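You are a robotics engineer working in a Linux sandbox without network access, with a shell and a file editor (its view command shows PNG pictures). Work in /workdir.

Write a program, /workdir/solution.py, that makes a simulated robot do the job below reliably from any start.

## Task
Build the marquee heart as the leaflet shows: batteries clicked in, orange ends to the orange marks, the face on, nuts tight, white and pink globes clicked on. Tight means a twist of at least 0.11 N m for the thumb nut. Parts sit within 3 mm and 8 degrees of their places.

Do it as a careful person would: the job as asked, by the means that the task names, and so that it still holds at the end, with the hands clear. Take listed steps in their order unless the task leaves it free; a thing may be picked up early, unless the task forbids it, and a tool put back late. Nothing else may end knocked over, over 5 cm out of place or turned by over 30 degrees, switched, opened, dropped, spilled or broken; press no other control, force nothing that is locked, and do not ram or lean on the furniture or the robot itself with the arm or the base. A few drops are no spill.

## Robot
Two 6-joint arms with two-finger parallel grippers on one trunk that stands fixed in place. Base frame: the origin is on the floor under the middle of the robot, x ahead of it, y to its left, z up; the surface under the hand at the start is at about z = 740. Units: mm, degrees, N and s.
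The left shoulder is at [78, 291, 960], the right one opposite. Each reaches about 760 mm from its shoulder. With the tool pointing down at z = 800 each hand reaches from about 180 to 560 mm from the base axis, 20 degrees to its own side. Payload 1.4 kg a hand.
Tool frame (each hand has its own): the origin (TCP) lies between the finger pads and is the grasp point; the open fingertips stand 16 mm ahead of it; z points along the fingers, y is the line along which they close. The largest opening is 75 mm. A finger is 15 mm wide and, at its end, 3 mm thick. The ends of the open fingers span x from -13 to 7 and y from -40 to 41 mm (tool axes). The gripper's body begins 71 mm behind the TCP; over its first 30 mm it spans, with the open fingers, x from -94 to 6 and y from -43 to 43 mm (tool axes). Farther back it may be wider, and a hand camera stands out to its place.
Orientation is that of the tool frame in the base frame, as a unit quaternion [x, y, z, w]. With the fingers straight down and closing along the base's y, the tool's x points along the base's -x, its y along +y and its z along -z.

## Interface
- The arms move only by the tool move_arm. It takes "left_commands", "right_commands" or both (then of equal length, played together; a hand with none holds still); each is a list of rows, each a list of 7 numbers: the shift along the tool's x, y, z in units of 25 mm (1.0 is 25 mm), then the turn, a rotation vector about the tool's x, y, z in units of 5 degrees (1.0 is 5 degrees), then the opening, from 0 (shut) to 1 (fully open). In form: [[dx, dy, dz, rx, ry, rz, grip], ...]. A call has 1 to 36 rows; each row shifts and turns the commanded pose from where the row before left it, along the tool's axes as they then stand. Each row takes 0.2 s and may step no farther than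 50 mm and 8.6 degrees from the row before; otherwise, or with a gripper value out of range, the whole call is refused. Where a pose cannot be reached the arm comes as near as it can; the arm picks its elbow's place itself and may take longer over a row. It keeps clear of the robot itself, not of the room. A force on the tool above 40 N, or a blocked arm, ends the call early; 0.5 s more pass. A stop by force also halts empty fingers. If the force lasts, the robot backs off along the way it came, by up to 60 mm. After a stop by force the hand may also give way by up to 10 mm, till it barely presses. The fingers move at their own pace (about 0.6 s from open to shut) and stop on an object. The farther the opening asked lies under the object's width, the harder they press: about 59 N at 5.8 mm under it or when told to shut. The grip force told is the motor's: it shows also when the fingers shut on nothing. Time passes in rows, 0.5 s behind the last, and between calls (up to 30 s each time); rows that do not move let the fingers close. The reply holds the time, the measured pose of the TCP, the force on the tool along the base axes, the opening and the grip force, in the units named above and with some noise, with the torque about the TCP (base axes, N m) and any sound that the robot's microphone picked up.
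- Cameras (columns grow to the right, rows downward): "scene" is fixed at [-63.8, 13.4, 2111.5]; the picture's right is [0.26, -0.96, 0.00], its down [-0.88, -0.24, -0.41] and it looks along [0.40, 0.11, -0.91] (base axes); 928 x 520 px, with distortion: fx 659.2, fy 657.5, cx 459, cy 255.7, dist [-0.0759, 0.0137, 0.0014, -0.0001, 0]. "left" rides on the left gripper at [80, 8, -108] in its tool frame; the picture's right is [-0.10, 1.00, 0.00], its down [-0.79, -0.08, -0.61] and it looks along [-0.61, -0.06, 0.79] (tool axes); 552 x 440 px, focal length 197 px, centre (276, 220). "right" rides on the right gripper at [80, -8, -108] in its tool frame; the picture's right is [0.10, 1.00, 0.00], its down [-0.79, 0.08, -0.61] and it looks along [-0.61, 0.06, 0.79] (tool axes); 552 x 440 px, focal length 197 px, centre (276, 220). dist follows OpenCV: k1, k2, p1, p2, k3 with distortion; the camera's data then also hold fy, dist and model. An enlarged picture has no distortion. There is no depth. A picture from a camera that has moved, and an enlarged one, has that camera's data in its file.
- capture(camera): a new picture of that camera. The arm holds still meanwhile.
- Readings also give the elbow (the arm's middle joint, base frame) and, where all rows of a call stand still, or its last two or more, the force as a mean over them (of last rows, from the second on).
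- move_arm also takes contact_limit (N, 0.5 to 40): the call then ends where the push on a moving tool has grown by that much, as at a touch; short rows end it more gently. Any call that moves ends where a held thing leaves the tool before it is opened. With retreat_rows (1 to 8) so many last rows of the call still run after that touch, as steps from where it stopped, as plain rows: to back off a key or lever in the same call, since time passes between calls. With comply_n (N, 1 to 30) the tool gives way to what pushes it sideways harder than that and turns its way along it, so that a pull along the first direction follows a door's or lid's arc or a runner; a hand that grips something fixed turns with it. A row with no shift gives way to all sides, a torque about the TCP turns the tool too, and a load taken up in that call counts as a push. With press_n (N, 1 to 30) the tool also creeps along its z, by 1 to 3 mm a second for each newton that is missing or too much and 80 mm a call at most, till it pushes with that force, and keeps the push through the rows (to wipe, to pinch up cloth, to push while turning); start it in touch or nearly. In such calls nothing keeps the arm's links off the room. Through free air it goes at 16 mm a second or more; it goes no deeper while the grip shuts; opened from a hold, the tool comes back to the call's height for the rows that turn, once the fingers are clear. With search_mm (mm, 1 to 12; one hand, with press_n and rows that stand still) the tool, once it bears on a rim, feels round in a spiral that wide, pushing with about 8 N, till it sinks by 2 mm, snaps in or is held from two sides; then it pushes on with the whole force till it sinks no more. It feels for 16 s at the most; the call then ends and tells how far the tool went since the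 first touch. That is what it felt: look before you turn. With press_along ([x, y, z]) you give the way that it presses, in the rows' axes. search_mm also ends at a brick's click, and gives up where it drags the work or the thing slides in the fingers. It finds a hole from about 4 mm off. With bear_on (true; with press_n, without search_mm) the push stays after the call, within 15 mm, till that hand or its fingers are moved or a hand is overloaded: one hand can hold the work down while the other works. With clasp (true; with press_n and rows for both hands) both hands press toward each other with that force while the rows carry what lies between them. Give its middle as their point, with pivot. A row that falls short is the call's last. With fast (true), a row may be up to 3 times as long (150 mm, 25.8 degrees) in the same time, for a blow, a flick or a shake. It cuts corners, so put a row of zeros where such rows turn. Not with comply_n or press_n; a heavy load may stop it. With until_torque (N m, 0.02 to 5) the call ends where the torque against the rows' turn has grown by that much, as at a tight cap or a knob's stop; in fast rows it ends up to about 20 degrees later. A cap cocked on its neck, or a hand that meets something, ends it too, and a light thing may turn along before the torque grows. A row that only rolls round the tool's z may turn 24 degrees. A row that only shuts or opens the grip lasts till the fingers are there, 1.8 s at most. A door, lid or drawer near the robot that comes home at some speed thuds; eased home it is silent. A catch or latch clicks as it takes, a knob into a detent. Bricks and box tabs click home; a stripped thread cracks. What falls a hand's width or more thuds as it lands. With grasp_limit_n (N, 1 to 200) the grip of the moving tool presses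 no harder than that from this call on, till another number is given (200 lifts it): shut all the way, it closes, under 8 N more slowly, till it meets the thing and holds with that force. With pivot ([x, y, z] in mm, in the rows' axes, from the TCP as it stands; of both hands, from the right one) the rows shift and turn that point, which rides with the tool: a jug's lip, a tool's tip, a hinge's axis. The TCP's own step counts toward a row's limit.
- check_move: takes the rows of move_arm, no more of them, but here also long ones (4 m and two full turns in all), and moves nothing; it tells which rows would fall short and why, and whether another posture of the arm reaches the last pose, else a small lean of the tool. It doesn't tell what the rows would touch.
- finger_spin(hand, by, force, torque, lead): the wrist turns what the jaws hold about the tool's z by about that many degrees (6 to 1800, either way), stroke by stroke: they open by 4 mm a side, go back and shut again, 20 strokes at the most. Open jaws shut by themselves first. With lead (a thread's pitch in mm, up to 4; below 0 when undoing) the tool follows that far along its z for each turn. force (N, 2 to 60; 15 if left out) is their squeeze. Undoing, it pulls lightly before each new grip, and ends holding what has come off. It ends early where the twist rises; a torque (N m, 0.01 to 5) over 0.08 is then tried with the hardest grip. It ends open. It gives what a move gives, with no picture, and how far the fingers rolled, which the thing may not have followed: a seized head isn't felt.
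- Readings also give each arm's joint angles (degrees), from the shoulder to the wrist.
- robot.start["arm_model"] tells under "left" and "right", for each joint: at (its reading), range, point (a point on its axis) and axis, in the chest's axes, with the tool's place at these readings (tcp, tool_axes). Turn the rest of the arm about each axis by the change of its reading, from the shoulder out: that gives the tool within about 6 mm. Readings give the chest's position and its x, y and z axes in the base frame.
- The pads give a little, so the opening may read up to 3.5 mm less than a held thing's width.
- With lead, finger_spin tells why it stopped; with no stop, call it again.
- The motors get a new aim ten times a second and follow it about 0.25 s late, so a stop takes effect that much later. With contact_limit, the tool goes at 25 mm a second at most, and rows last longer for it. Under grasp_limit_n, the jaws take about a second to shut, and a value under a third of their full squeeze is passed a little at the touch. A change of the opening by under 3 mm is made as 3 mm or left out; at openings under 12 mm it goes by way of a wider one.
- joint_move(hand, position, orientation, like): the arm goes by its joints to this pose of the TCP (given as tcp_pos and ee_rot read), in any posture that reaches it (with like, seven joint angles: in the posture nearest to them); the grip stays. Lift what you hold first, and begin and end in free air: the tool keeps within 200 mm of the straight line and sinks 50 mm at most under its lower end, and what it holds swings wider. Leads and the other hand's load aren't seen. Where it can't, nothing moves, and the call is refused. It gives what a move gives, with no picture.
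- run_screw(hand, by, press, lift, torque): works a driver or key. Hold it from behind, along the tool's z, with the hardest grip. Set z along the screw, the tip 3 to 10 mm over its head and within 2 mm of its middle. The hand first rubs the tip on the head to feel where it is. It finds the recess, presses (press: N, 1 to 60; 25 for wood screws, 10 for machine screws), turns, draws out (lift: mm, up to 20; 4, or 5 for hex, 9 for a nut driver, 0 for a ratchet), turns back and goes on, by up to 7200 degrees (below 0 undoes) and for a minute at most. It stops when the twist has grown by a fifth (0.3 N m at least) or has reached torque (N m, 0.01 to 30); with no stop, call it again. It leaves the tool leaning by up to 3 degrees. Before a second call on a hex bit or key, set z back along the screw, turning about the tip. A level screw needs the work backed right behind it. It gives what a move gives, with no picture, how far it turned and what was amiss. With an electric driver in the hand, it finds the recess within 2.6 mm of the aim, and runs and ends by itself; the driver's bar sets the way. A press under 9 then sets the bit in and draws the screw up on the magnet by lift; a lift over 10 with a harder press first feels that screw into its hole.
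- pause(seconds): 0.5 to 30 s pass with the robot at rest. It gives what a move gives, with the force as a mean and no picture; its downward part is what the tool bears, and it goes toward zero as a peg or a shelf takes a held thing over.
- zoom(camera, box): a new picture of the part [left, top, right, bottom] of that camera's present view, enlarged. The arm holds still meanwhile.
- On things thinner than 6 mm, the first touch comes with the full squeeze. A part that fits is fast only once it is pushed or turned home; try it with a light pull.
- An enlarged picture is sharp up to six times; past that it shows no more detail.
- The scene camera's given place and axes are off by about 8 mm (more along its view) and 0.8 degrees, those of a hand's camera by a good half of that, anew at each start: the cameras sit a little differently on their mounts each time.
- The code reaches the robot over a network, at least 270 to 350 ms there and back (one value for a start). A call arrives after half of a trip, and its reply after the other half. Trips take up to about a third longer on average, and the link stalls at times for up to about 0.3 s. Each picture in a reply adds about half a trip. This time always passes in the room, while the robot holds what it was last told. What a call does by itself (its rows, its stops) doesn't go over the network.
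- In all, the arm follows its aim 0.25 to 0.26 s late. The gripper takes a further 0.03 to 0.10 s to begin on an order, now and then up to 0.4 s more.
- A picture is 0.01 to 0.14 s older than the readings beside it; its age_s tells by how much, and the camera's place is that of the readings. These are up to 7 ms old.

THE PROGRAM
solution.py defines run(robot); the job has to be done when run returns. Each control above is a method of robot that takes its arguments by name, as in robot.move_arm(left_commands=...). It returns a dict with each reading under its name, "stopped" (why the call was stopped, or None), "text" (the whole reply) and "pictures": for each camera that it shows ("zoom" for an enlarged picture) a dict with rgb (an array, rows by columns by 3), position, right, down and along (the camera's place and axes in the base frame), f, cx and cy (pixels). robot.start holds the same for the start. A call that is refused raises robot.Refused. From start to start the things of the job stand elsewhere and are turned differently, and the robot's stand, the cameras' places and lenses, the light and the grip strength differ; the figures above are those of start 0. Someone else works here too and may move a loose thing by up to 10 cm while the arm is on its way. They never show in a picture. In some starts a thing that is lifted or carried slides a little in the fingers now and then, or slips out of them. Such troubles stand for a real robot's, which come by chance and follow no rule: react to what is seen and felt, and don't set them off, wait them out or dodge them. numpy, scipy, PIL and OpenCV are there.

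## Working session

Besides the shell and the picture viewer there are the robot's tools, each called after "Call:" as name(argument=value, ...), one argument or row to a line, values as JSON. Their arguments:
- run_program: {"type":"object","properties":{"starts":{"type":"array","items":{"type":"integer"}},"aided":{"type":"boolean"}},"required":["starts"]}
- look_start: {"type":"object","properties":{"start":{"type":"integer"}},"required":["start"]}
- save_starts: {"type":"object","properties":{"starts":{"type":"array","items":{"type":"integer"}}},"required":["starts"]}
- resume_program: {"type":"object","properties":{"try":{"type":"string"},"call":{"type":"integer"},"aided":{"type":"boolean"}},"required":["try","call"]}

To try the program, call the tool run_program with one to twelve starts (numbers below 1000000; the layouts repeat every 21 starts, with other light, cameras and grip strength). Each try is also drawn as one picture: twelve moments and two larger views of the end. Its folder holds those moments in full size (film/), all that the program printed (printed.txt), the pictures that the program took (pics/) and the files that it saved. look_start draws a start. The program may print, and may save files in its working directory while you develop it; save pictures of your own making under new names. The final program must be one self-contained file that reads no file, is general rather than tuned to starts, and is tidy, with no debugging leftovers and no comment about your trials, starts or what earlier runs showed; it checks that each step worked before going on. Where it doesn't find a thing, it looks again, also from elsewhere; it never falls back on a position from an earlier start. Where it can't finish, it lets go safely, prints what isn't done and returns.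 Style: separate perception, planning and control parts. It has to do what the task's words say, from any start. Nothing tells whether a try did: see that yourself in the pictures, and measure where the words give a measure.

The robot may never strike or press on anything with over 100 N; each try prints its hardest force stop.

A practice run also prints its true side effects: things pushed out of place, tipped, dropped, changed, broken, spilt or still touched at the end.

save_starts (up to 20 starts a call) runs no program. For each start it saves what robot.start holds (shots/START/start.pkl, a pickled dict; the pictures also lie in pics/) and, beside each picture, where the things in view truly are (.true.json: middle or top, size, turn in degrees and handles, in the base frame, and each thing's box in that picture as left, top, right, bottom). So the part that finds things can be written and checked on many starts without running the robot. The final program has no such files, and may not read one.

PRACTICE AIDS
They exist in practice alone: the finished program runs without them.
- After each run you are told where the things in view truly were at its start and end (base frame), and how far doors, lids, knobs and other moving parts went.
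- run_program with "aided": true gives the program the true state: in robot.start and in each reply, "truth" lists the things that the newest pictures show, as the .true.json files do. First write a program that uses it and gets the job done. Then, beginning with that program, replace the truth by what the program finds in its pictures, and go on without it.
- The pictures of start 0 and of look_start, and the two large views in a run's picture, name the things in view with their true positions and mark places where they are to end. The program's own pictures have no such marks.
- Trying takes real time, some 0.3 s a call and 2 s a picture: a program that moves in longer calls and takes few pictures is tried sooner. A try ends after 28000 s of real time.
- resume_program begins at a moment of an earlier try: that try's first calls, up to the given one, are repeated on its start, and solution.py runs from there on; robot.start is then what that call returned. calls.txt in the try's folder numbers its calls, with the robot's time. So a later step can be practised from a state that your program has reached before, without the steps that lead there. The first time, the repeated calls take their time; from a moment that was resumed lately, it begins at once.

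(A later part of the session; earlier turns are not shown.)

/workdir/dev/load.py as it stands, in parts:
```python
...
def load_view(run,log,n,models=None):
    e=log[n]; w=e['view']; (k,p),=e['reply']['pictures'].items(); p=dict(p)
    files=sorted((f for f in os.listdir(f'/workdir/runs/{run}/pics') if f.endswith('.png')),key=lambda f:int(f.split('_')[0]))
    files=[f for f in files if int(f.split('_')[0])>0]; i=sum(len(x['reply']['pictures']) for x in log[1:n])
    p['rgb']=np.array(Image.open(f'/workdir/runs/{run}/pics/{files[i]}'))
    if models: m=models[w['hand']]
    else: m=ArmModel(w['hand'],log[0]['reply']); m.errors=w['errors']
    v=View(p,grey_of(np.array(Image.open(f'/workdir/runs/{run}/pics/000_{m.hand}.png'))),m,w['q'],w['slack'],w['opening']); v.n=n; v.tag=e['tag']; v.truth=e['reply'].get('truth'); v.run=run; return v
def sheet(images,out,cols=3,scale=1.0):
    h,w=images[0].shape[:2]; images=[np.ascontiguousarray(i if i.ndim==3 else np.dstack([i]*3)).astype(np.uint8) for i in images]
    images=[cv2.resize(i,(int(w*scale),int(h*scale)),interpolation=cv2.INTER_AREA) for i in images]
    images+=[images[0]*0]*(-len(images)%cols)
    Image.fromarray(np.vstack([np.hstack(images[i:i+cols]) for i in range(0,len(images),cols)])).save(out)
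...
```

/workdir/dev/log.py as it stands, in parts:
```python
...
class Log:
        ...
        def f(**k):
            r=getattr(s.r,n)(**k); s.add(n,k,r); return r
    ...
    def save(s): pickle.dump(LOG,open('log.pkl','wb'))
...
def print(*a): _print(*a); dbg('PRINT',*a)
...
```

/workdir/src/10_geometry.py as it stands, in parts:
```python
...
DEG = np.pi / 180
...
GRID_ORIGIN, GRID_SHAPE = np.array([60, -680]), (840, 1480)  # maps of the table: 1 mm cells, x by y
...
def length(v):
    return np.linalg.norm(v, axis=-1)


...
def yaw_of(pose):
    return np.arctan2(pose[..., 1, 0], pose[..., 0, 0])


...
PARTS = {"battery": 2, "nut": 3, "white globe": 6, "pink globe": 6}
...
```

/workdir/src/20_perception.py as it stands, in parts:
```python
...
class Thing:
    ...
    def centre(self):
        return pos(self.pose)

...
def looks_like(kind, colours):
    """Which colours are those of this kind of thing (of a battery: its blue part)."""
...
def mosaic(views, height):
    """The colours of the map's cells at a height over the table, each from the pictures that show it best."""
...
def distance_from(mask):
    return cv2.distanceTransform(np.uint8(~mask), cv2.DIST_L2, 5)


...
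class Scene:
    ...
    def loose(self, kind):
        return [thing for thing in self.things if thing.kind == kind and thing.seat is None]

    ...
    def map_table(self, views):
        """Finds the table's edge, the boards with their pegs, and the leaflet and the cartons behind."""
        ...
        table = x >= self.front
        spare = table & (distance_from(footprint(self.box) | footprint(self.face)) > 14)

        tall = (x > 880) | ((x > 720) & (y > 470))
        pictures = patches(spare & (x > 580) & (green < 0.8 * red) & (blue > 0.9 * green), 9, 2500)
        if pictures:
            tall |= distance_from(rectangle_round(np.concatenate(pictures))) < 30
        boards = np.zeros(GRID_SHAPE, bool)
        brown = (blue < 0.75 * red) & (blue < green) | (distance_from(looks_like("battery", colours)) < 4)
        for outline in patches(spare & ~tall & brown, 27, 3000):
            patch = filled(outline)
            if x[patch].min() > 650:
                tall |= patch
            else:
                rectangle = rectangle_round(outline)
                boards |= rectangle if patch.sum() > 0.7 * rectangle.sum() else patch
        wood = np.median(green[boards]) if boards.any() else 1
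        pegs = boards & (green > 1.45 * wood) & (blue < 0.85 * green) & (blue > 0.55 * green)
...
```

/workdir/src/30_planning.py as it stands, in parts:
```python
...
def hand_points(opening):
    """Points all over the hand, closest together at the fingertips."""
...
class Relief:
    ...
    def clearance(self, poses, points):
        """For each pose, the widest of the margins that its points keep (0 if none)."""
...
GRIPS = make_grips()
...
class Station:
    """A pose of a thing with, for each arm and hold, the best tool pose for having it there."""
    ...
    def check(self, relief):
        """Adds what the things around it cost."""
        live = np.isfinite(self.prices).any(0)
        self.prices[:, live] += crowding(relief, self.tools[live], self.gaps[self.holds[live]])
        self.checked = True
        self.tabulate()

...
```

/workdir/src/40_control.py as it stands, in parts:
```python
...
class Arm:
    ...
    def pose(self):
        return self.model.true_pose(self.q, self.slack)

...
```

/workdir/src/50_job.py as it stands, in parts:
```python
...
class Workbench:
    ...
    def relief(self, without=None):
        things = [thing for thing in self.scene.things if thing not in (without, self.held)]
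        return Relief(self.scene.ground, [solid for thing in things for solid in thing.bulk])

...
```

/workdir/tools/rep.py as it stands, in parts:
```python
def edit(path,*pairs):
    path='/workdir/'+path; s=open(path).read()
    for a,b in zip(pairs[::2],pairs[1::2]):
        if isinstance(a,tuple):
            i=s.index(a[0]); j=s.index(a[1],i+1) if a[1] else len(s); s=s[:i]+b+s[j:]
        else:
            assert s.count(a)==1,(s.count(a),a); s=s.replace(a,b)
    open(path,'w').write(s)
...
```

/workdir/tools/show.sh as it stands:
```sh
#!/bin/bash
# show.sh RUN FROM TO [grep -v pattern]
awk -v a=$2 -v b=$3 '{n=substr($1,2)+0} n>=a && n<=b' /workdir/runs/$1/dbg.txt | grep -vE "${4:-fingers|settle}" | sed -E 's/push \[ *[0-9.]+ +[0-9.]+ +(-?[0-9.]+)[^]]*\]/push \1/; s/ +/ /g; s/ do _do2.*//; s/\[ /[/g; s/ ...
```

```bash
cd /workdir && tools/show.sh 020_start112 840 895 | head -70; cat runs/020_start112/printed.txt | tail -30 | cut -c1-400
```

```text
[844] hold [-2.1 -0.2 9.2] ax [-.13 -.01 -.99] q.94 n74 true [390.0, 326.0, 795.0] tilt 0 yaw 60.0
[846] hold [-2. -0.2 8.6] ax [-.14 -.01 -.99] q.93 n73 true [389.0, 4.0, 810.0] tilt 0 yaw 6.0
[847] measure heart [.18 0.3 -.29 0. -.08 .05] q1.00 n194
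[849] height 1.0
[850] push -3. off [0. -0.4 -0.1] F [-0.2 1.7 2.5] M [.04 -.02 -.02] w 23.4
[850] height 1.0
[851] push -10 off [-0.3 -0.3 -0.2] F [0.9 -1.1 11.1] M [-.02 .01 .06] w 23.4
[852] SOUND snap
[852] push -17 off [-0.7 0.2 -2.3] F [1.1 -2.2 17.8] M [.04 -.03 -.06] w 23.4
[853] push 0 off [0.1 -0.7 0.] F [-1.6 0.4 -0.7] M [.02 -.03 -.01] w 23.4
[856] measure heart [-.17 -.62 -0.3 -.19 -0. .03] q.99 n210
[857] inspect [-0.2 0.1 0.6 0.6 0.5 -0.3] true [391.0, 3.0, 786.0] tilt 0 yaw 6.0
[857] ===== white globe 3 call 857 t 1751.5
[857] plan white globe L pick [649.9 9.3 757.6] ax [.37 -.68 -.63] place [399.5 330. 760.9] ax [.03 -.13 -.99] rest az 0
[859] refresh white globe True [651. 5.4 751.6] ax [-.78 .63 -.02] q.97 1 true [646.0, 3.0, 752.0] tilt 91 yaw 141.0
[859] plan white globe R pick [647.8 -1.9 756.7] ax [0.6 .43 -.68] place [398.1 -395.6 757.9] ax [0.5 0.5 -.71] rest az 0
[862] refresh white globe True [652.9 4. 752.6] ax [-.78 .63 -.03] q.93 2 true [646.0, 3.0, 752.0] tilt 91 yaw 141.0
[869] hold [-1.6 4.2 7.7] ax [-.03 .97 -.22] q.94 n81 true [645.0, 1.0, 786.0] tilt 80 yaw -65.0
[871] hold [-1.9 4.3 8.1] ax [-.02 .98 -.21] q.79 n80 true [395.0, -389.0, 775.0] tilt 79 yaw -42.0
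[876] refresh white globe True [392.5 -394.6 753.1] ax [-.98 .17 -.03] q.95 1 true [389.0, -393.0, 752.0] tilt 91 yaw -99.0
[876] plan white globe R pick [385.7 -393.7 758.2] ax [.72 -0.1 -.68] place [397.3 -392.6 766.3] ax [.35 .61 -.71] rest az 1
[876] plan white globe R pick [385.7 -393.7 758.2] ax [.72 -0.1 -.68] place [397.3 -392.6 766.3] ax [.35 .61 -.71] rest az 1
[878] refresh white globe True [392.1 -394.4 752.6] ax [-.99 .15 -.02] q.97 2 true [389.0, -393.0, 752.0] tilt 91 yaw -99.0
[884] hold [-3.3 -0.1 9.7] ax [0.7 -.03 -.72] q1.00 n55 true [389.0, -394.0, 793.0] tilt 90 yaw -100.0
[886] hold [-2.8 -0.1 9.2] ax [.69 -.03 -.72] q.99 n55 true [395.0, -388.0, 780.0] tilt 1 yaw -154.0
[891] refresh white globe True [400.9 -389.8 760.] ax [0. -0. 1.] q.99 1 true [395.0, -388.0, 756.0] tilt 0 yaw -154.0
[891] plan white globe R pick [397.8 -388.9 767.9] ax [.25 -.07 -.97] place [473.1 -13.7 798.4] ax [.26 -.02 -.97] last
[891] plan white globe R pick [397.8 -388.9 767.9] ax [.25 -.07 -.97] place [473.1 -13.7 798.4] ax [.26 -.02 -.97] last
[891] FAILED there is no free way < route go hover fetch click_in persist
[891] PRINT white globe 3: there is no free way
[891] plan white globe R pick [543.2 -231.4 769.2] ax [0.1 .15 -.98] place [439.5 -454. 760.9] ax [.03 .13 -.99] rest az 0
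[891] FAILED there is no free way < route go look_from hover fetch click_in persist
[891] PRINT white globe 3: there is no free way
[891] plan white globe R pick [663.1 -276.6 758.8] ax [.62 .32 -.71] place [428.6 -296.7 767.5] ax [-.09 -.49 -.87] rest az 1
[891] FAILED there is no free way < route go look_from hover fetch click_in persist
[891] PRINT white globe 3: there is no free way
[891] plan white globe R pick [380.8 -191.3 770.5] ax [-0. .02 -1.] place [439.1 -452.9 761.] ax [.18 .18 -.97] rest az 0
[891] FAILED there is no free way < route go look_from hover fetch click_in persist
[891] PRINT white globe 3: there is no free way
[891] plan white globe R pick [543.2 -231.4 769.2] ax [0.1 .15 -.98] place [439.5 -454. 760.9] ax [.03 .13 -.99] rest az 0
[891] FAILED there is no free way < route go look_from hover fetch click_in persist
[891] PRINT white globe 3: there is no free way
[891] plan white globe R pick [527.2 -272.3 769.4] ax [0.3 .23 -.93] place [395.3 231.3 757.9] ax [0.5 0.5 -.71] rest az 0
[891] FAILED there is no free way < route go look_from hover fetch click_in persist
[891] PRINT white globe 3: there is no free way
[891] FAILED white globe 3 didn't work in 6 attempts < persist
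[891] PRINT Giving up: white globe 3 didn't work in 6 attempts
[891] FAILED there is no free way < route go park persist finish run run <module> _run_code _run_module_as_main
[891] PRINT clearing the hands: there is no free way
[891] FAILED there is no free way < route go park persist finish run run <module> _run_code _run_module_as_main
[891] PRINT clearing the hands: there is no free way
[891] FAILED there is no free way < route go park persist finish run run <module> _run_code _run_module_as_main
[891] PRINT clearing the hands: there is no free way
[891] FAILED there is no free way < route go park persist finish run run <module> _run_code _run_module_as_main
[891] PRINT clearing the hands: there is no free way
[891] FAILED there is no free way < route go park persist finish run run <module> _run_code _run_module_as_main
[891] PRINT clearing the hands: there is no free way
[891] FAILED there is no free way < route go park persist finish run run <module> _run_code _run_module_as_main
[891] PRINT clearing the hands: there is no free way
[891] FAILED clearing the hands didn't work in 6 attempts < persist finish run run <module> _run_code _run_module_as_main
[891] PRINT Giving up: clearing the hands didn't work in 6 attempts
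[891] PRINT Not done: white globe 3, white globe 4, white globe 5, white globe 6, pink globe 1, pink globe 2, pink globe 3, pink globe 4, pink globe 5
nut 1: stopped in row 11 (left hand): the held thing left the tool; the commanded pose is now the measured one
nut 3: the place is out of reach
nut 3: the box isn't where it was
white globe 3: there is no free way
white globe 3: there is no free way
white globe 3: there is no free way
white globe 3: there is no free way
white globe 3: there is no free way
white globe 3: there is no free way
Giving up: white globe 3 didn't work in 6 attempts
clearing the hands: there is no free way
clearing the hands: there is no free way
clearing the hands: there is no free way
clearing the hands: there is no free way
clearing the hands: there is no free way
clearing the hands: there is no free way
Giving up: clearing the hands didn't work in 6 attempts
Not done: white globe 3, white globe 4, white globe 5, white globe 6, pink globe 1, pink globe 2, pink globe 3, pink globe 4, pink globe 5, pink globe 6
```

```bash
cd /workdir && cat dev/load.py dev/t_look.py | head -120; cat tools/q.py; python tools/q.py 020_start112 884 891
```

```text
import glob as _g
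for _f in sorted(_g.glob('/workdir/src/*.py')): exec(compile(open(_f).read(),_f,'exec'))
import pickle, json, time, os, sys
from PIL import Image
np.set_printoptions(precision=2,suppress=True,linewidth=200)
def load_run(run,calibrated=False):
    d='/workdir/runs/'+run; log=pickle.load(open(d+'/log.pkl','rb')); st=log[0]['reply']
    models={h:ArmModel(h,st) for h in ('left','right')}; views=[]
    for n,e in enumerate(log):
        if 'view' in e:
            if calibrated is True or calibrated is False or n in calibrated: views.append(load_view(run,log,n,None if calibrated else models))
    return log,models,views
def load_view(run,log,n,models=None):
    e=log[n]; w=e['view']; (k,p),=e['reply']['pictures'].items(); p=dict(p)
    files=sorted((f for f in os.listdir(f'/workdir/runs/{run}/pics') if f.endswith('.png')),key=lambda f:int(f.split('_')[0]))
    files=[f for f in files if int(f.split('_')[0])>0]; i=sum(len(x['reply']['pictures']) for x in log[1:n])
    p['rgb']=np.array(Image.open(f'/workdir/runs/{run}/pics/{files[i]}'))
    if models: m=models[w['hand']]
    else: m=ArmModel(w['hand'],log[0]['reply']); m.errors=w['errors']
    v=View(p,grey_of(np.array(Image.open(f'/workdir/runs/{run}/pics/000_{m.hand}.png'))),m,w['q'],w['slack'],w['opening']); v.n=n; v.tag=e['tag']; v.truth=e['reply'].get('truth'); v.run=run; return v
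def sheet(images,out,cols=3,scale=1.0):
    h,w=images[0].shape[:2]; images=[np.ascontiguousarray(i if i.ndim==3 else np.dstack([i]*3)).astype(np.uint8) for i in images]
    images=[cv2.resize(i,(int(w*scale),int(h*scale)),interpolation=cv2.INTER_AREA) for i in images]
    images+=[images[0]*0]*(-len(images)%cols)
    Image.fromarray(np.vstack([np.hstack(images[i:i+cols]) for i in range(0,len(images),cols)])).save(out)
RUNS=['011_start%d'%s for s in (0,3,8,17,26,31,35)]
def draw(v,items,others=()):
    im=np.ascontiguousarray(v.rgb.copy())
    for kind,pose in items:
        p,n,w=SHAPES[kind].edges(v,pose,others)
        for u in v.project(p): cv2.circle(im,tuple(np.round(u*8).astype(int)),8,(0,255,0),-1,cv2.LINE_AA,3)
    return im
def true_heart(log,name):
    t=[t for t in log[0]['reply']['truth'] if name in t['name']][0]
    return frame(about(Z,t['yaw']*DEG),at_height(t['centre'],TABLE))
def calib_run(r):
    log,M,V=load_run(r); S={'box':[],'face':[]}; raw=[]
    for v in V:
        if v.tag in('box','face'):
            s=find_heart(v,v.tag,pos(true_heart(log,v.tag)),120); raw.append(round(s.share,2))
            if s.share>0.5: S[v.tag].append(s)
    P=calibrate(list(M.values()),list(S.values()))
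    for v in V: v.place()
    S={k:[fit([v],SHAPES[k],p,spread_of(3,3,1,1)) for v in V if v.tag==k] for k,p in zip(S,P)}
    P=calibrate(list(M.values()),list(S.values()))
    for v in V: v.place()
    return log,M,V,S,P,raw
def cal_run(r):
    log,M,V=load_run(r); E,P=pickle.load(open('/workdir/dev/CAL.pkl','rb'))[r]
    for h in M: M[h].errors=E[h]
    for v in V: v.place()
    return log,M,V,P
CRUNS=[r for r in RUNS if not r.endswith('t8')]
# replays the refresh / hold looks of logged runs: t_look.py r|h KIND RUN...
exec(open('/workdir/dev/load.py').read()); import re,io,zlib
def thaw(f):
    class U(pickle.Unpickler):
        def persistent_load(s,k): return None if k=='@robot' else [] if k=='@list' else globals()[k]
    return U(io.BytesIO(zlib.decompress(open(f,'rb').read()))).load()
def vecs(l): return [np.array(x.replace(',',' ').split(),float) for x in re.findall(r'\[([-\d., e]+)\]',l)]
if __name__=='__main__':
  mode,want=sys.argv[1:3]; ims=[]
  for run in sys.argv[3:]:
    d='/workdir/runs/'+run; log=pickle.load(open(d+'/log.pkl','rb')); t=None; hold=None
    for l in open(d+'/dbg.txt'):
        if l[0]!='[': continue
        n=int(l[1:l.index(']')])
        if '=====' in l: S=thaw(d+'/state_%s.bin'%l.split('call ')[1].split()[0]).scene; kind=[k for k in GRIPS if k in l][0]; allp=S.parts
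        if ' refresh ' in l: hold=None; last=frame_along(vecs(l)[2],vecs(l)[1])
        if mode=='r' and ' refresh ' in l and want in kind:
            v=load_view(run,log,n); c=vecs(l)[1]
            if t is None or length(t.centre-c)>12: t=Thing(kind,frame_along(-Z if kind!='battery' else X,c))
            S.parts=[p for p in allp if length(p.centre-c)>18]+[t]; t0=time.time(); ok=S.recheck(v,t)
            print(n,kind[0],ok,t.centre.round(1),f'tilt {angle_between(t.axis,Z)/DEG:.0f} (was {angle_between(vecs(l)[2],Z)/DEG:.0f}) az {np.arctan2(*t.axis[1::-1])/DEG:.0f} q{t.quality:.2f} v{len(t.views)} {time.time()-t0:.1f}s',l[l.find('tilt'):].split('yaw')[0].strip())
        if mode=='h' and ' hold ' in l and want in kind:
            v=load_view(run,log,n); first=hold is None
            if first:
                k=max(i for i in range(n) if 'grasp_limit_n' in log[i]['args']); P=frame(position=pos(last)) if last[2,2]>.85 else last
                hold=inverse(log[k-1]['move']['pose'])@P; cnt=0
            cnt+=1
            if cnt>3: continue
            s=fit_held(v,kind,hold,1.7 if first else .7); h=inverse(v.tool)@s.pose
            print(n,kind[0],'F' if first else ' ',pos(h).round(1),axis_of(h),'d',(pos(h)-pos(hold)).round(1),f'{angle_between(axis_of(h),axis_of(hold))/DEG:.0f} q{s.share:.2f} tilt {angle_between(axis_of(s.pose),Z)/DEG:.0f}',l[l.find('tilt'):].split('yaw')[0].strip()); hold=h; ims.append(draw(v,[(kind,s.pose)]))
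  if ims: sheet(ims[:16],'/tmp/m.png',4,.6)
import pickle,sys,numpy as np
np.set_printoptions(precision=1,suppress=True,linewidth=200)
L=pickle.load(open(f'/workdir/runs/{sys.argv[1]}/log.pkl','rb'))
known=('_tcp_pos','_ee_rot','_ft_force','_wrist_torque','_grip_width','_grasp_force','_joint angles','_elbow','time','text','pictures','stopped','truth','chest position','chest axes')
for n in range(int(sys.argv[2]),int(sys.argv[3])+1):
    e=L[n]; r=e['reply']
    if e['name']!='move_arm': continue
    h='left' if 'left_commands' in e['args'] else 'right'; m=e.get('move')
    print(n,h[0],len(e['args'][h+'_commands']),r['time'],np.array(r[h+'_joint angles']),np.array(r[h+'_tcp_pos']).round(),np.array(r[h+'_ft_force']).round(),r[h+'_grip_width'],*(['aim',np.degrees(m['aim']).round(),'miss',m['miss'][:3].round()] if m else []),{k[:60]:str(v)[:80] for k,v in r.items() if not k.endswith(known)} or '')
885 r 32 1814.6 [-39.7  44.9   0.  110.7  36.8  45.3  74.2] [ 397. -389.  793.] [-1.  1.  1.] 23.4 aim [-40.  46. 110.  37.  45.  74.] miss [ 0. -1. -1.] {"right joints allow a turn about the tool's z of": '[40.0, -200.0]'}
887 r 4 1816.7 [-39.1  48.    0.  109.5  36.1  46.1  74.8] [ 397. -386.  776.] [-1.  2.  1.] 23.4 aim [-39.  49. 109.  36.  43.  75.] miss [-1. -0.  1.] {"right joints allow a turn about the tool's z of": '[40.0, -200.0]'}
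888 r 5 1818.5 [-39.1  49.1   0.  108.8  35.6  46.2  74.7] [ 398. -387.  771.] [-3.  1.  5.] 23.4 aim [-39.  50. 109.  35.  43.  75.] miss [ 1. -1.  4.] {"right joints allow a turn about the tool's z of": '[40.0, -200.0]'}
889 r 2 1819.9 [-39.1  49.    0.  108.9  36.3  46.2  75.1] [ 397. -386.  772.] [-3.  1.  5.] 35.2 {'left_mean force': '[0.58, -0.21, -0.61]', 'right_mean force': '[-2.89, 0.72, 5.61]', "right joints allow a turn about the tool's z of": '[40.0, -200.0]'}
890 r 7 1822.1 [-39.   41.9   0.  108.5  43.7  46.2  75.4] [ 399. -387.  816.] [-0. -0. -2.] 35.4 aim [-39.  41. 108.  44.  44.  76.] miss [ 0. -1. -1.] {"right joints allow a turn about the tool's z of": '[40.0, -200.0]'}
```

```bash
cd /workdir && cat tools/nut.py; for r in 112 113 115 117; do grep -E "===== (nut|white globe 1)" runs/020_start$r/dbg.txt | tr '\n' ' '; echo; done
```

```text
import sys,re
for a in sys.argv[1:]:
    run,lo,hi=a.split(':'); out=[]
    for l in open(f'/workdir/runs/{run}/dbg.txt'):
        if l[0]!='[': continue
        n=int(l[1:l.index(']')])
        if not int(lo)<=n<=int(hi): continue
        v=[[float(y) for y in x.split()] for x in re.findall(r'\[([-+\d. e]+)\]',l)]
        if '] push ' in l and v[1][2]<-4: out.append(f'{v[4][2]*100:.0f}({(v[2][0]**2+v[2][1]**2)**.5:.0f},{v[2][2]:.0f})')
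        elif 'fingers 0' in l: out.append(f'|{n} w{float(l.split()[-2]):.0f} g{float(l.split()[-1]):.0f}')
        elif '] measure' in l and (abs(v[1][0])+abs(v[1][1])>3 or abs(v[1][5])>1): out.append(f'BOX{v[1][0]:.0f},{v[1][1]:.0f},{v[1][5]:.0f}')
        elif 'PRINT' in l: out.append('\n  !'+l[l.index('PRINT')+6:][:62].strip())
        elif '=====' in l: out.append('\n'+run+l[l.index('=====')+5:][:7])
        elif '] inspect' in l: out.append(f'insp{v[1][:3]}')
    print(*out)
[146] ===== nut 1 call 146 t 306.9 [414] ===== nut 2 call 414 t 868.8 [559] ===== nut 3 call 559 t 1170.4 [722] ===== white globe 1 call 722 t 1501.3 
[170] ===== nut 1 call 170 t 357.4 [346] ===== nut 2 call 346 t 733.3 [483] ===== nut 3 call 483 t 1022.8 [628] ===== white globe 1 call 628 t 1341.2 
[170] ===== nut 1 call 170 t 377.0 [395] ===== nut 2 call 395 t 876.6 [588] ===== nut 3 call 588 t 1303.0 [734] ===== white globe 1 call 734 t 1623.5 
[147] ===== nut 1 call 147 t 320.5 [392] ===== nut 2 call 392 t 845.2 [639] ===== nut 3 call 639 t 1384.3 [982] ===== white globe 1 call 982 t 2132.2 
```

```bash
cd /workdir && python tools/nut.py 020_start112:146:414 020_start112:414:559 2>&1 | cut -c1-900
```

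```text
insp[-0.5, -0.2, 0.6] 
020_start112 nut 1  |155 w20 g25 insp[-0.1, 0.2, 4.9] |172 w20 g14 7(1,-3) 2(0,-4) |180 w20 g13 3(2,0) 6(1,0) |188 w20 g14 4(1,-1) 6(0,-2) |196 w20 g14 5(0,-1) 4(1,-1) |204 w20 g13 6(1,-2) 6(0,-2) |212 w20 g14 1(1,-1) 1(1,-2) |220 w20 g14 5(0,-2) 4(1,-2) |228 w20 g14 7(1,-2) 4(1,-3) |236 w20 g14 4(0,-2) 1(1,-3) |244 w20 g14 4(0,-2) 5(1,-2) |252 w20 g24 2(1,-3) 7(1,-4) |260 w20 g25 6(0,-2) 4(1,-3) |268 w20 g24 3(2,-3) 16(2,-6) |276 w20 g25 9(0,-4) 19(7,-6) |284 w20 g24 8(1,-6) 21(11,-6) BOX-2,-3,-1 |292 w20 g24 11(1,-5) 20(11,-6) |300 w20 g25 10(0,-6) 13(17,-5) BOX-2,-4,0 |308 w20 g26 12(0,-6) 10(16,-5) BOX-2,-2,1 |316 w20 g24 12(2,-6) 
  !nut 1: stopped in row 11 (left hand): the held thing left the insp[0.4, 0.1, -1.0] |327 w20 g25 7(3,-5) 27(9,-6) |335 w20 g24 7(2,-2) 24(8,-6) |343 w20 g26 6(1,-2) 17(8,-6) |351 w20 g24 8(1,-2) 25(7,-6) |359 w20 g25 8(1,-2) 24(2,-6) |367 w20 g25 13(2,-3) 20(3,-6) |375 w20 g24 11(2,-1) 18(2,-6) |383 w20 g25 12(2,-3) 18(7,-6) |391 w20 g24 13(2,-2) 21(2,-6) |399 w19 g44 18(2,-2) |406 w19 g46 20(2,-3) insp[-0.3, 0.2, -0.8] 
020_start112 nut 2 
insp[-0.3, 0.2, -0.8] 
020_start112 nut 2  |422 w20 g25 insp[0.7, 0.4, 3.5] |440 w21 g9 1(2,-4) 9(2,-8) |448 w20 g14 2(1,-1) 4(1,-1) |456 w20 g14 4(2,-3) 5(0,-3) |464 w20 g14 5(1,-4) 4(1,-4) |472 w20 g13 4(2,-2) 5(1,-3) |480 w20 g13 8(1,-1) 4(1,-2) |488 w20 g14 1(1,-1) 6(1,-1) |496 w20 g25 7(2,-2) 6(0,-3) |504 w20 g25 2(1,-2) 3(0,-2) |512 w20 g24 5(1,-0) -4(1,-1) |520 w20 g25 4(1,-1) 6(1,-2) |528 w20 g24 4(2,-2) 5(1,-3) |536 w20 g25 1(2,-3) 15(2,-5) |544 w20 g25 18(2,-2) |551 w20 g26 28(1,-4) insp[-0.2, 0.2, -0.2] 
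020_start112 nut 3 
```

```bash
cd /workdir && cat tools/rep.py; tools/show.sh 020_start108 80 135 | head -30; ls runs/020_start108/state*; tools/show.sh 020_start105 0 90 | head -5;  grep -nE "=====|FAILED|STOPPED|Giving" runs/020_start105/dbg.txt | sed -E 's/ do _do2.*//' | cut -c1-150 | head -30
```

```text
def edit(path,*pairs):
    path='/workdir/'+path; s=open(path).read()
    for a,b in zip(pairs[::2],pairs[1::2]):
        if isinstance(a,tuple):
            i=s.index(a[0]); j=s.index(a[1],i+1) if a[1] else len(s); s=s[:i]+b+s[j:]
        else:
            assert s.count(a)==1,(s.count(a),a); s=s.replace(a,b)
    open(path,'w').write(s)
G,PE,PL,C,J=['src/'+n+'.py' for n in '10_geometry 20_perception 30_planning 40_control 50_job'.split()]
[81] refresh battery True [380.9 20.4 755.9] ax [1. .02 .02] q1.00 1 true [386.0, 19.0, 755.0] tilt 10 yaw 0.0
[81] plan battery L pick [377.5 20.9 767.3] ax [.03 -.01 -1.] place [418.8 331.2 758.9] ax [.01 -.03 -1.] rest az 0
[83] refresh battery True [380.9 20.5 755.8] ax [1. -0. 0.] q.99 2 true [386.0, 19.0, 755.0] tilt 10 yaw 0.0
[90] hold [-3.1 -0.4 11.8] ax [-1. .02 .04] q1.00 n64 true [384.0, 20.0, 792.0] tilt 7 yaw -7.0
[92] hold [-3.5 -0.7 12.2] ax [-1. .01 .04] q1.00 n63 true [423.0, 326.0, 772.0] tilt 8 yaw -67.0
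[97] refresh battery True [419.6 326.8 746.2] ax [.52 -.86 0.] q1.00 1 true [424.0, 326.0, 747.0] tilt 1 yaw -59.0
[97] plan battery L pick [420. 326.3 757.7] ax [.02 -.03 -1.] place [420.2 327.4 758.6] ax [.01 -.03 -1.] rest az 0
[97] plan battery L pick [420. 326.3 757.7] ax [.02 -.03 -1.] place [420.2 327.4 758.6] ax [.01 -.03 -1.] rest az 0
[99] refresh battery True [419.8 327.5 745.7] ax [.52 -.86 .01] q1.00 2 true [424.0, 326.0, 747.0] tilt 1 yaw -59.0
[104] hold [1.9 -0.7 11.7] ax [-1. -.01 .04] q1.00 n75 true [423.0, 326.0, 785.0] tilt 16 yaw -48.0
[106] hold [1.9 -0.7 11.7] ax [-1. -.01 .04] q1.00 n74 true [424.0, 328.0, 773.0] tilt 16 yaw -68.0
[111] refresh battery True [417.1 327.4 746.4] ax [0.2 -.98 -0.] q.99 1 true [422.0, 326.0, 747.0] tilt 23 yaw -79.0
[111] plan battery L pick [416.3 329.8 758.] ax [-.01 .03 -1.] place [419.2 330.5 758.6] ax [-.01 .03 -1.] rest az -0
[111] plan battery L pick [416.3 329.8 758.] ax [-.01 .03 -1.] place [419.2 330.5 758.6] ax [-.01 .03 -1.] rest az -0
[113] refresh battery True [417.2 327.4 745.7] ax [0.2 -.98 .01] q1.00 2 true [422.0, 326.0, 747.0] tilt 23 yaw -79.0
[118] hold [-2.7 -0.9 10.6] ax [-1. -.01 -.02] q1.00 n63 true [421.0, 326.0, 787.0] tilt 30 yaw -72.0
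[120] hold [-2.7 -0.8 10.6] ax [-1. 0. -.02] q1.00 n63 true [425.0, 326.0, 774.0] tilt 30 yaw -72.0
[125] refresh battery True [420.3 327.8 746.5] ax [0.2 -.98 0.] q1.00 1 true [425.0, 327.0, 747.0] tilt 23 yaw -78.0
[125] plan battery L pick [420.4 326.8 758.] ax [0. 0. -1.] place [420.2 329. 758.4] ax [-0. 0. -1.] rest az 0
[125] plan battery L pick [420.4 326.8 758.] ax [0. 0. -1.] place [420.2 329. 758.4] ax [-0. 0. -1.] rest az 0
[127] refresh battery True [420.7 327.4 746.3] ax [0.2 -.98 -0.] q1.00 2 true [425.0, 327.0, 747.0] tilt 23 yaw -78.0
[132] hold [2.1 -0.8 11.3] ax [-1. .01 .01] q1.00 n72 true [425.0, 327.0, 786.0] tilt 22 yaw -79.0
[135] hold [2.1 -0.7 11.4] ax [-1. .01 .01] q1.00 n72 true [425.0, 324.0, 772.0] tilt 23 yaw 80.0
runs/020_start108/state_79.bin
[82] stock [array([1., 0., 0.]), array([1., 0., 0.])] [('b', 397, -24, 751, 0.0, .93), ('b', 397, 18, 755, -0.0, .68), ('n', 593, -295, 753, 1.0, .93)
[82] ===== battery 1 call 82 t 178.8
[82] plan battery L pick [396.5 20.4 767.3] ax [-0. -.17 -.98] place [573.7 185. 766.7] ax [.09 0. -1.] last
[84] refresh battery True [395.6 14.3 755.] ax [1. .01 .03] q1.00 1 true [386.0, 19.0, 755.0] tilt 10 yaw 0.0
[84] plan battery L pick [393.7 16.4 767.3] ax [-0.1 -.17 -.98] place [573.7 184.5 767.3] ax [.09 -.13 -.99] last
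2:[82] ===== battery 1 call 82 t 178.8
31:[116] ===== battery 2 call 116 t 261.7
50:[138] ===== the face call 138 t 299.8
57:[149] STOPPED stopped in row 7 (left hand): the held thing left the tool; the commanded pose is now the measured one
58:[149] FAILED stopped in row 7 (left hand): the held thing left the tool; the commanded pose is now the measured one < command follow _follow2 go la
75:[175] ===== nut 1 call 175 t 370.5
102:[216] FAILED the place is out of reach < joints_for follow _follow2 slide let_go leave screw_nut_on persist
115:    dbg('=====',step.name,'call',CALL0+len(LOG)-1,'t',s.arm.reply['time']); _do(s,step)
```

```bash
cd /workdir && cat >> dev/load.py <<'E'
import io,zlib,re
def thaw(f):
    class U(pickle.Unpickler):
        def persistent_load(s,k): return None if k=='@robot' else {} if k=='@list' else globals()[k]
    return U(io.BytesIO(zlib.decompress(open('/workdir/runs/'+f if f[0]!='/' else f,'rb').read()))).load()
E
cat > /tmp/a.py <<'E'
exec(open('/workdir/dev/load.py').read())
j=thaw('020_start108/state_79.bin'); S=j.scene
print(S.box.centre,yaw_of(S.box.pose)/DEG,[ (m.errors[:6]/DEG).round(1) for m in j.models])
t=S.loose('battery')[0]; grip=GRIPS['battery']; rel=j.relief(t)
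for st in j.steps[:2]:
    g=Station(j.models,grip,S.box.pose@st.seat,grip.last_costs,20)
    print(np.isfinite(g.prices).sum(1)); live=np.isfinite(g.prices).any(0)
    P=hand_points(20); T=g.tools[live]
    print(np.unique(rel.clearance(T,P[P[:,2]>-12]),return_counts=True),np.unique(rel.clearance(T,P[P[:,2]<=-12]),return_counts=True))
    g.check(rel); print(np.isfinite(g.prices).sum(1))
c=np.round(S.box.centre[:2]-GRID_ORIGIN).astype(int)
h=rel.heights[c[0]-60:c[0]+60,c[1]-60:c[1]+60]
Image.fromarray(cv2.resize((h*6).clip(0,255).astype(np.uint8),None,fx=5,fy=5,interpolation=0)).save('/tmp/m.png')
E
OMP_NUM_THREADS=1 python /tmp/a.py
```

```text
[461.67 141.72 740.  ] -90.02135387616111 [array([ 0.3, -0.5, -0. ,  1. , -0.7,  0.6]), array([-0.3, -0. ,  0. ,  1.2,  1.1,  4.1])]
[386  25]
(array([0]), array([411])) (array([ 0,  1,  2,  3,  5,  8, 12]), array([128,  24,  32,  70,  65,  82,  10]))
[0 0]
[355  12]
(array([0, 1, 2]), array([332,  23,  12])) (array([ 0,  1,  2,  3,  5,  8, 12]), array([110,  31,  23,  49,  60,  86,   8]))
[31  0]
```

View /tmp/m.png

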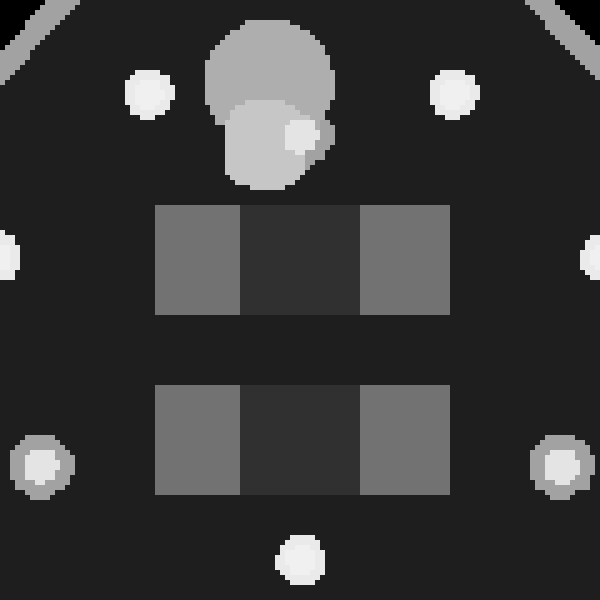

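```bash
cd /workdir && cat > /tmp/a.py <<'E'
exec(open('/workdir/dev/load.py').read())
import glob
for s in (105,106,108,112,113,115,117,122):
    f=min(glob.glob(f'/workdir/runs/020_start{s}/state_*'),key=lambda f:int(f.split('_')[-1][:-4]))
    j=thaw(f); S=j.scene
    L=pickle.load(open(f'/workdir/runs/020_start{s}/log.pkl','rb'))
    T={}
    for e in L[:82]:
        for t in e['reply'].get('truth') or []: T.setdefault((t['name'],tuple(np.round(np.array(t['centre'][:2])/8))),t)
    out=[]
    for p in S.parts:
        c=[length(np.array(t['centre'])-p.centre) for t in T.values() if p.kind in t['name']]
        d=min(c) if c else 999
        if d>22 or p.quality<0.75: out.append(f'{p.kind[0]}{p.centre.round().astype(int)} q{p.quality:.2f} d{d:.0f}')
    print(s,{k[0]:len(S.loose(k)) for k in PARTS},*out)
E
OMP_NUM_THREADS=1 python /tmp/a.py
```

```text
105 {'b': 2, 'n': 3, 'w': 6, 'p': 6} b[397  18 755] q0.68 d11 n[ 593 -295  753] q0.93 d999 n[336  21 749] q0.83 d999 n[697 -60 749] q0.83 d999 w[391 255 751] q0.71 d14 w[481  28 752] q0.68 d12 w[ 873 -384  752] q0.65 d296 p[ 377 -220  751] q0.73 d15
106 {'b': 2, 'n': 3, 'w': 6, 'p': 6} n[ 262 -111  750] q0.94 d999 n[510 -78 748] q0.84 d999 n[ 451 -419  748] q0.83 d999 w[ 520 -350  751] q0.74 d8 p[ 355 -270  759] q0.69 d8 p[558  74 752] q0.66 d9
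108 {'b': 2, 'n': 3, 'w': 7, 'p': 6} n[ 322 -176  752] q0.94 d999 n[653 -80 752] q0.93 d999 n[324 -85 753] q0.93 d999 w[418 135 756] q0.73 d213 p[ 635 -227  752] q0.51 d3
112 {'b': 2, 'n': 3, 'w': 6, 'p': 6} n[ 320 -241  759] q0.90 d999 n[ 289 -151  750] q0.89 d999 n[611 119 750] q0.75 d999 w[644  71 752] q0.73 d8 w[527 -37 751] q0.71 d14
113 {'b': 2, 'n': 3, 'w': 6, 'p': 6} n[ 304 -401  748] q0.98 d999 n[ 571 -374  751] q0.88 d999 n[ 357 -218  760] q0.71 d999
115 {'b': 2, 'n': 3, 'w': 6, 'p': 6} n[604 -77 751] q0.92 d999 n[ 314 -244  749] q0.87 d999 n[ 316 -198  750] q0.83 d999 p[ 704 -279  754] q0.75 d6
117 {'b': 2, 'n': 3, 'w': 6, 'p': 6} n[ 434 -349  748] q0.93 d999 n[ 355 -312  748] q0.86 d999 n[ 381 -153  757] q0.85 d999 p[ 359 -241  759] q0.71 d11 p[ 570 -175  759] q0.61 d16
122 {'b': 2, 'n': 3, 'w': 6, 'p': 6} n[374 199 749] q0.97 d999 n[375  28 752] q0.87 d999 n[686 -69 750] q0.78 d999 w[ 428 -143  754] q0.74 d6
```

```bash
cd /workdir && cat > dev/t_map.py <<'E'
# t_map.py RUN... : the table maps of logged runs -> /tmp/m.png
exec(open('/workdir/dev/load.py').read())
import glob
ims=[]
for run in sys.argv[1:]:
    f=min(glob.glob(f'/workdir/runs/{run}/state_*'),key=lambda f:int(f.split('_')[-1][:-4]))
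    j=thaw(f); S=j.scene; L=pickle.load(open(f'/workdir/runs/{run}/log.pkl','rb'))
    M={m.hand:m for m in j.models}
    V=[load_view(run,L,n,M) for n in [n for n,e in enumerate(L) if 'view' in e][:24]]
    S.map_table(V)
    im=np.ascontiguousarray((mosaic(V,10)*150).clip(0,255).astype(np.uint8))
    for mask,c in ((S.level>0,(0,255,0)),((S.ground>8)&(S.level>0),(0,0,255)),(S.ground>=30,(255,0,0))):
        cv2.drawContours(im,cv2.findContours(np.uint8(mask),cv2.RETR_LIST,cv2.CHAIN_APPROX_SIMPLE)[0],-1,c,2)
    ims.append(im[100:780,100:1300][::-1,::-1])
sheet(ims,'/tmp/m.png',2 if len(ims)>1 else 1,0.6 if len(ims)>1 else 1)
E
OMP_NUM_THREADS=1 python dev/t_map.py 020_start105
```

```text
(no output)
```

View /tmp/m.png

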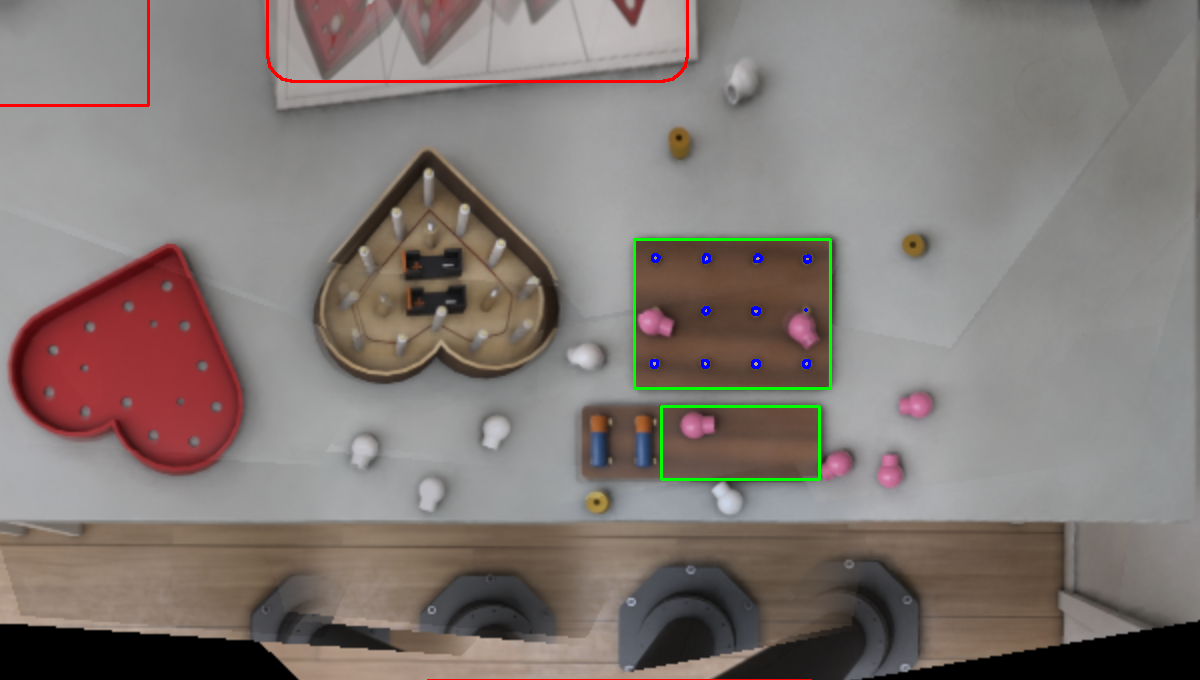

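```bash
cd /workdir && python - <<'E'
import sys; sys.path.insert(0,'/workdir/tools'); from rep import *
edit(PE,'''        brown = (blue < 0.75 * red) & (blue < green) | (distance_from(looks_like("battery", colours)) < 4)
''','''        brown = (blue < np.where(green < 0.78, 0.88, 0.75) * red) & (blue < green)
        brown |= distance_from(looks_like("battery", colours)) < 6
''')
E
OMP_NUM_THREADS=1 python dev/t_map.py 020_start{105,106,108,112,113,115,117,122}
```

```text
(no output)
```

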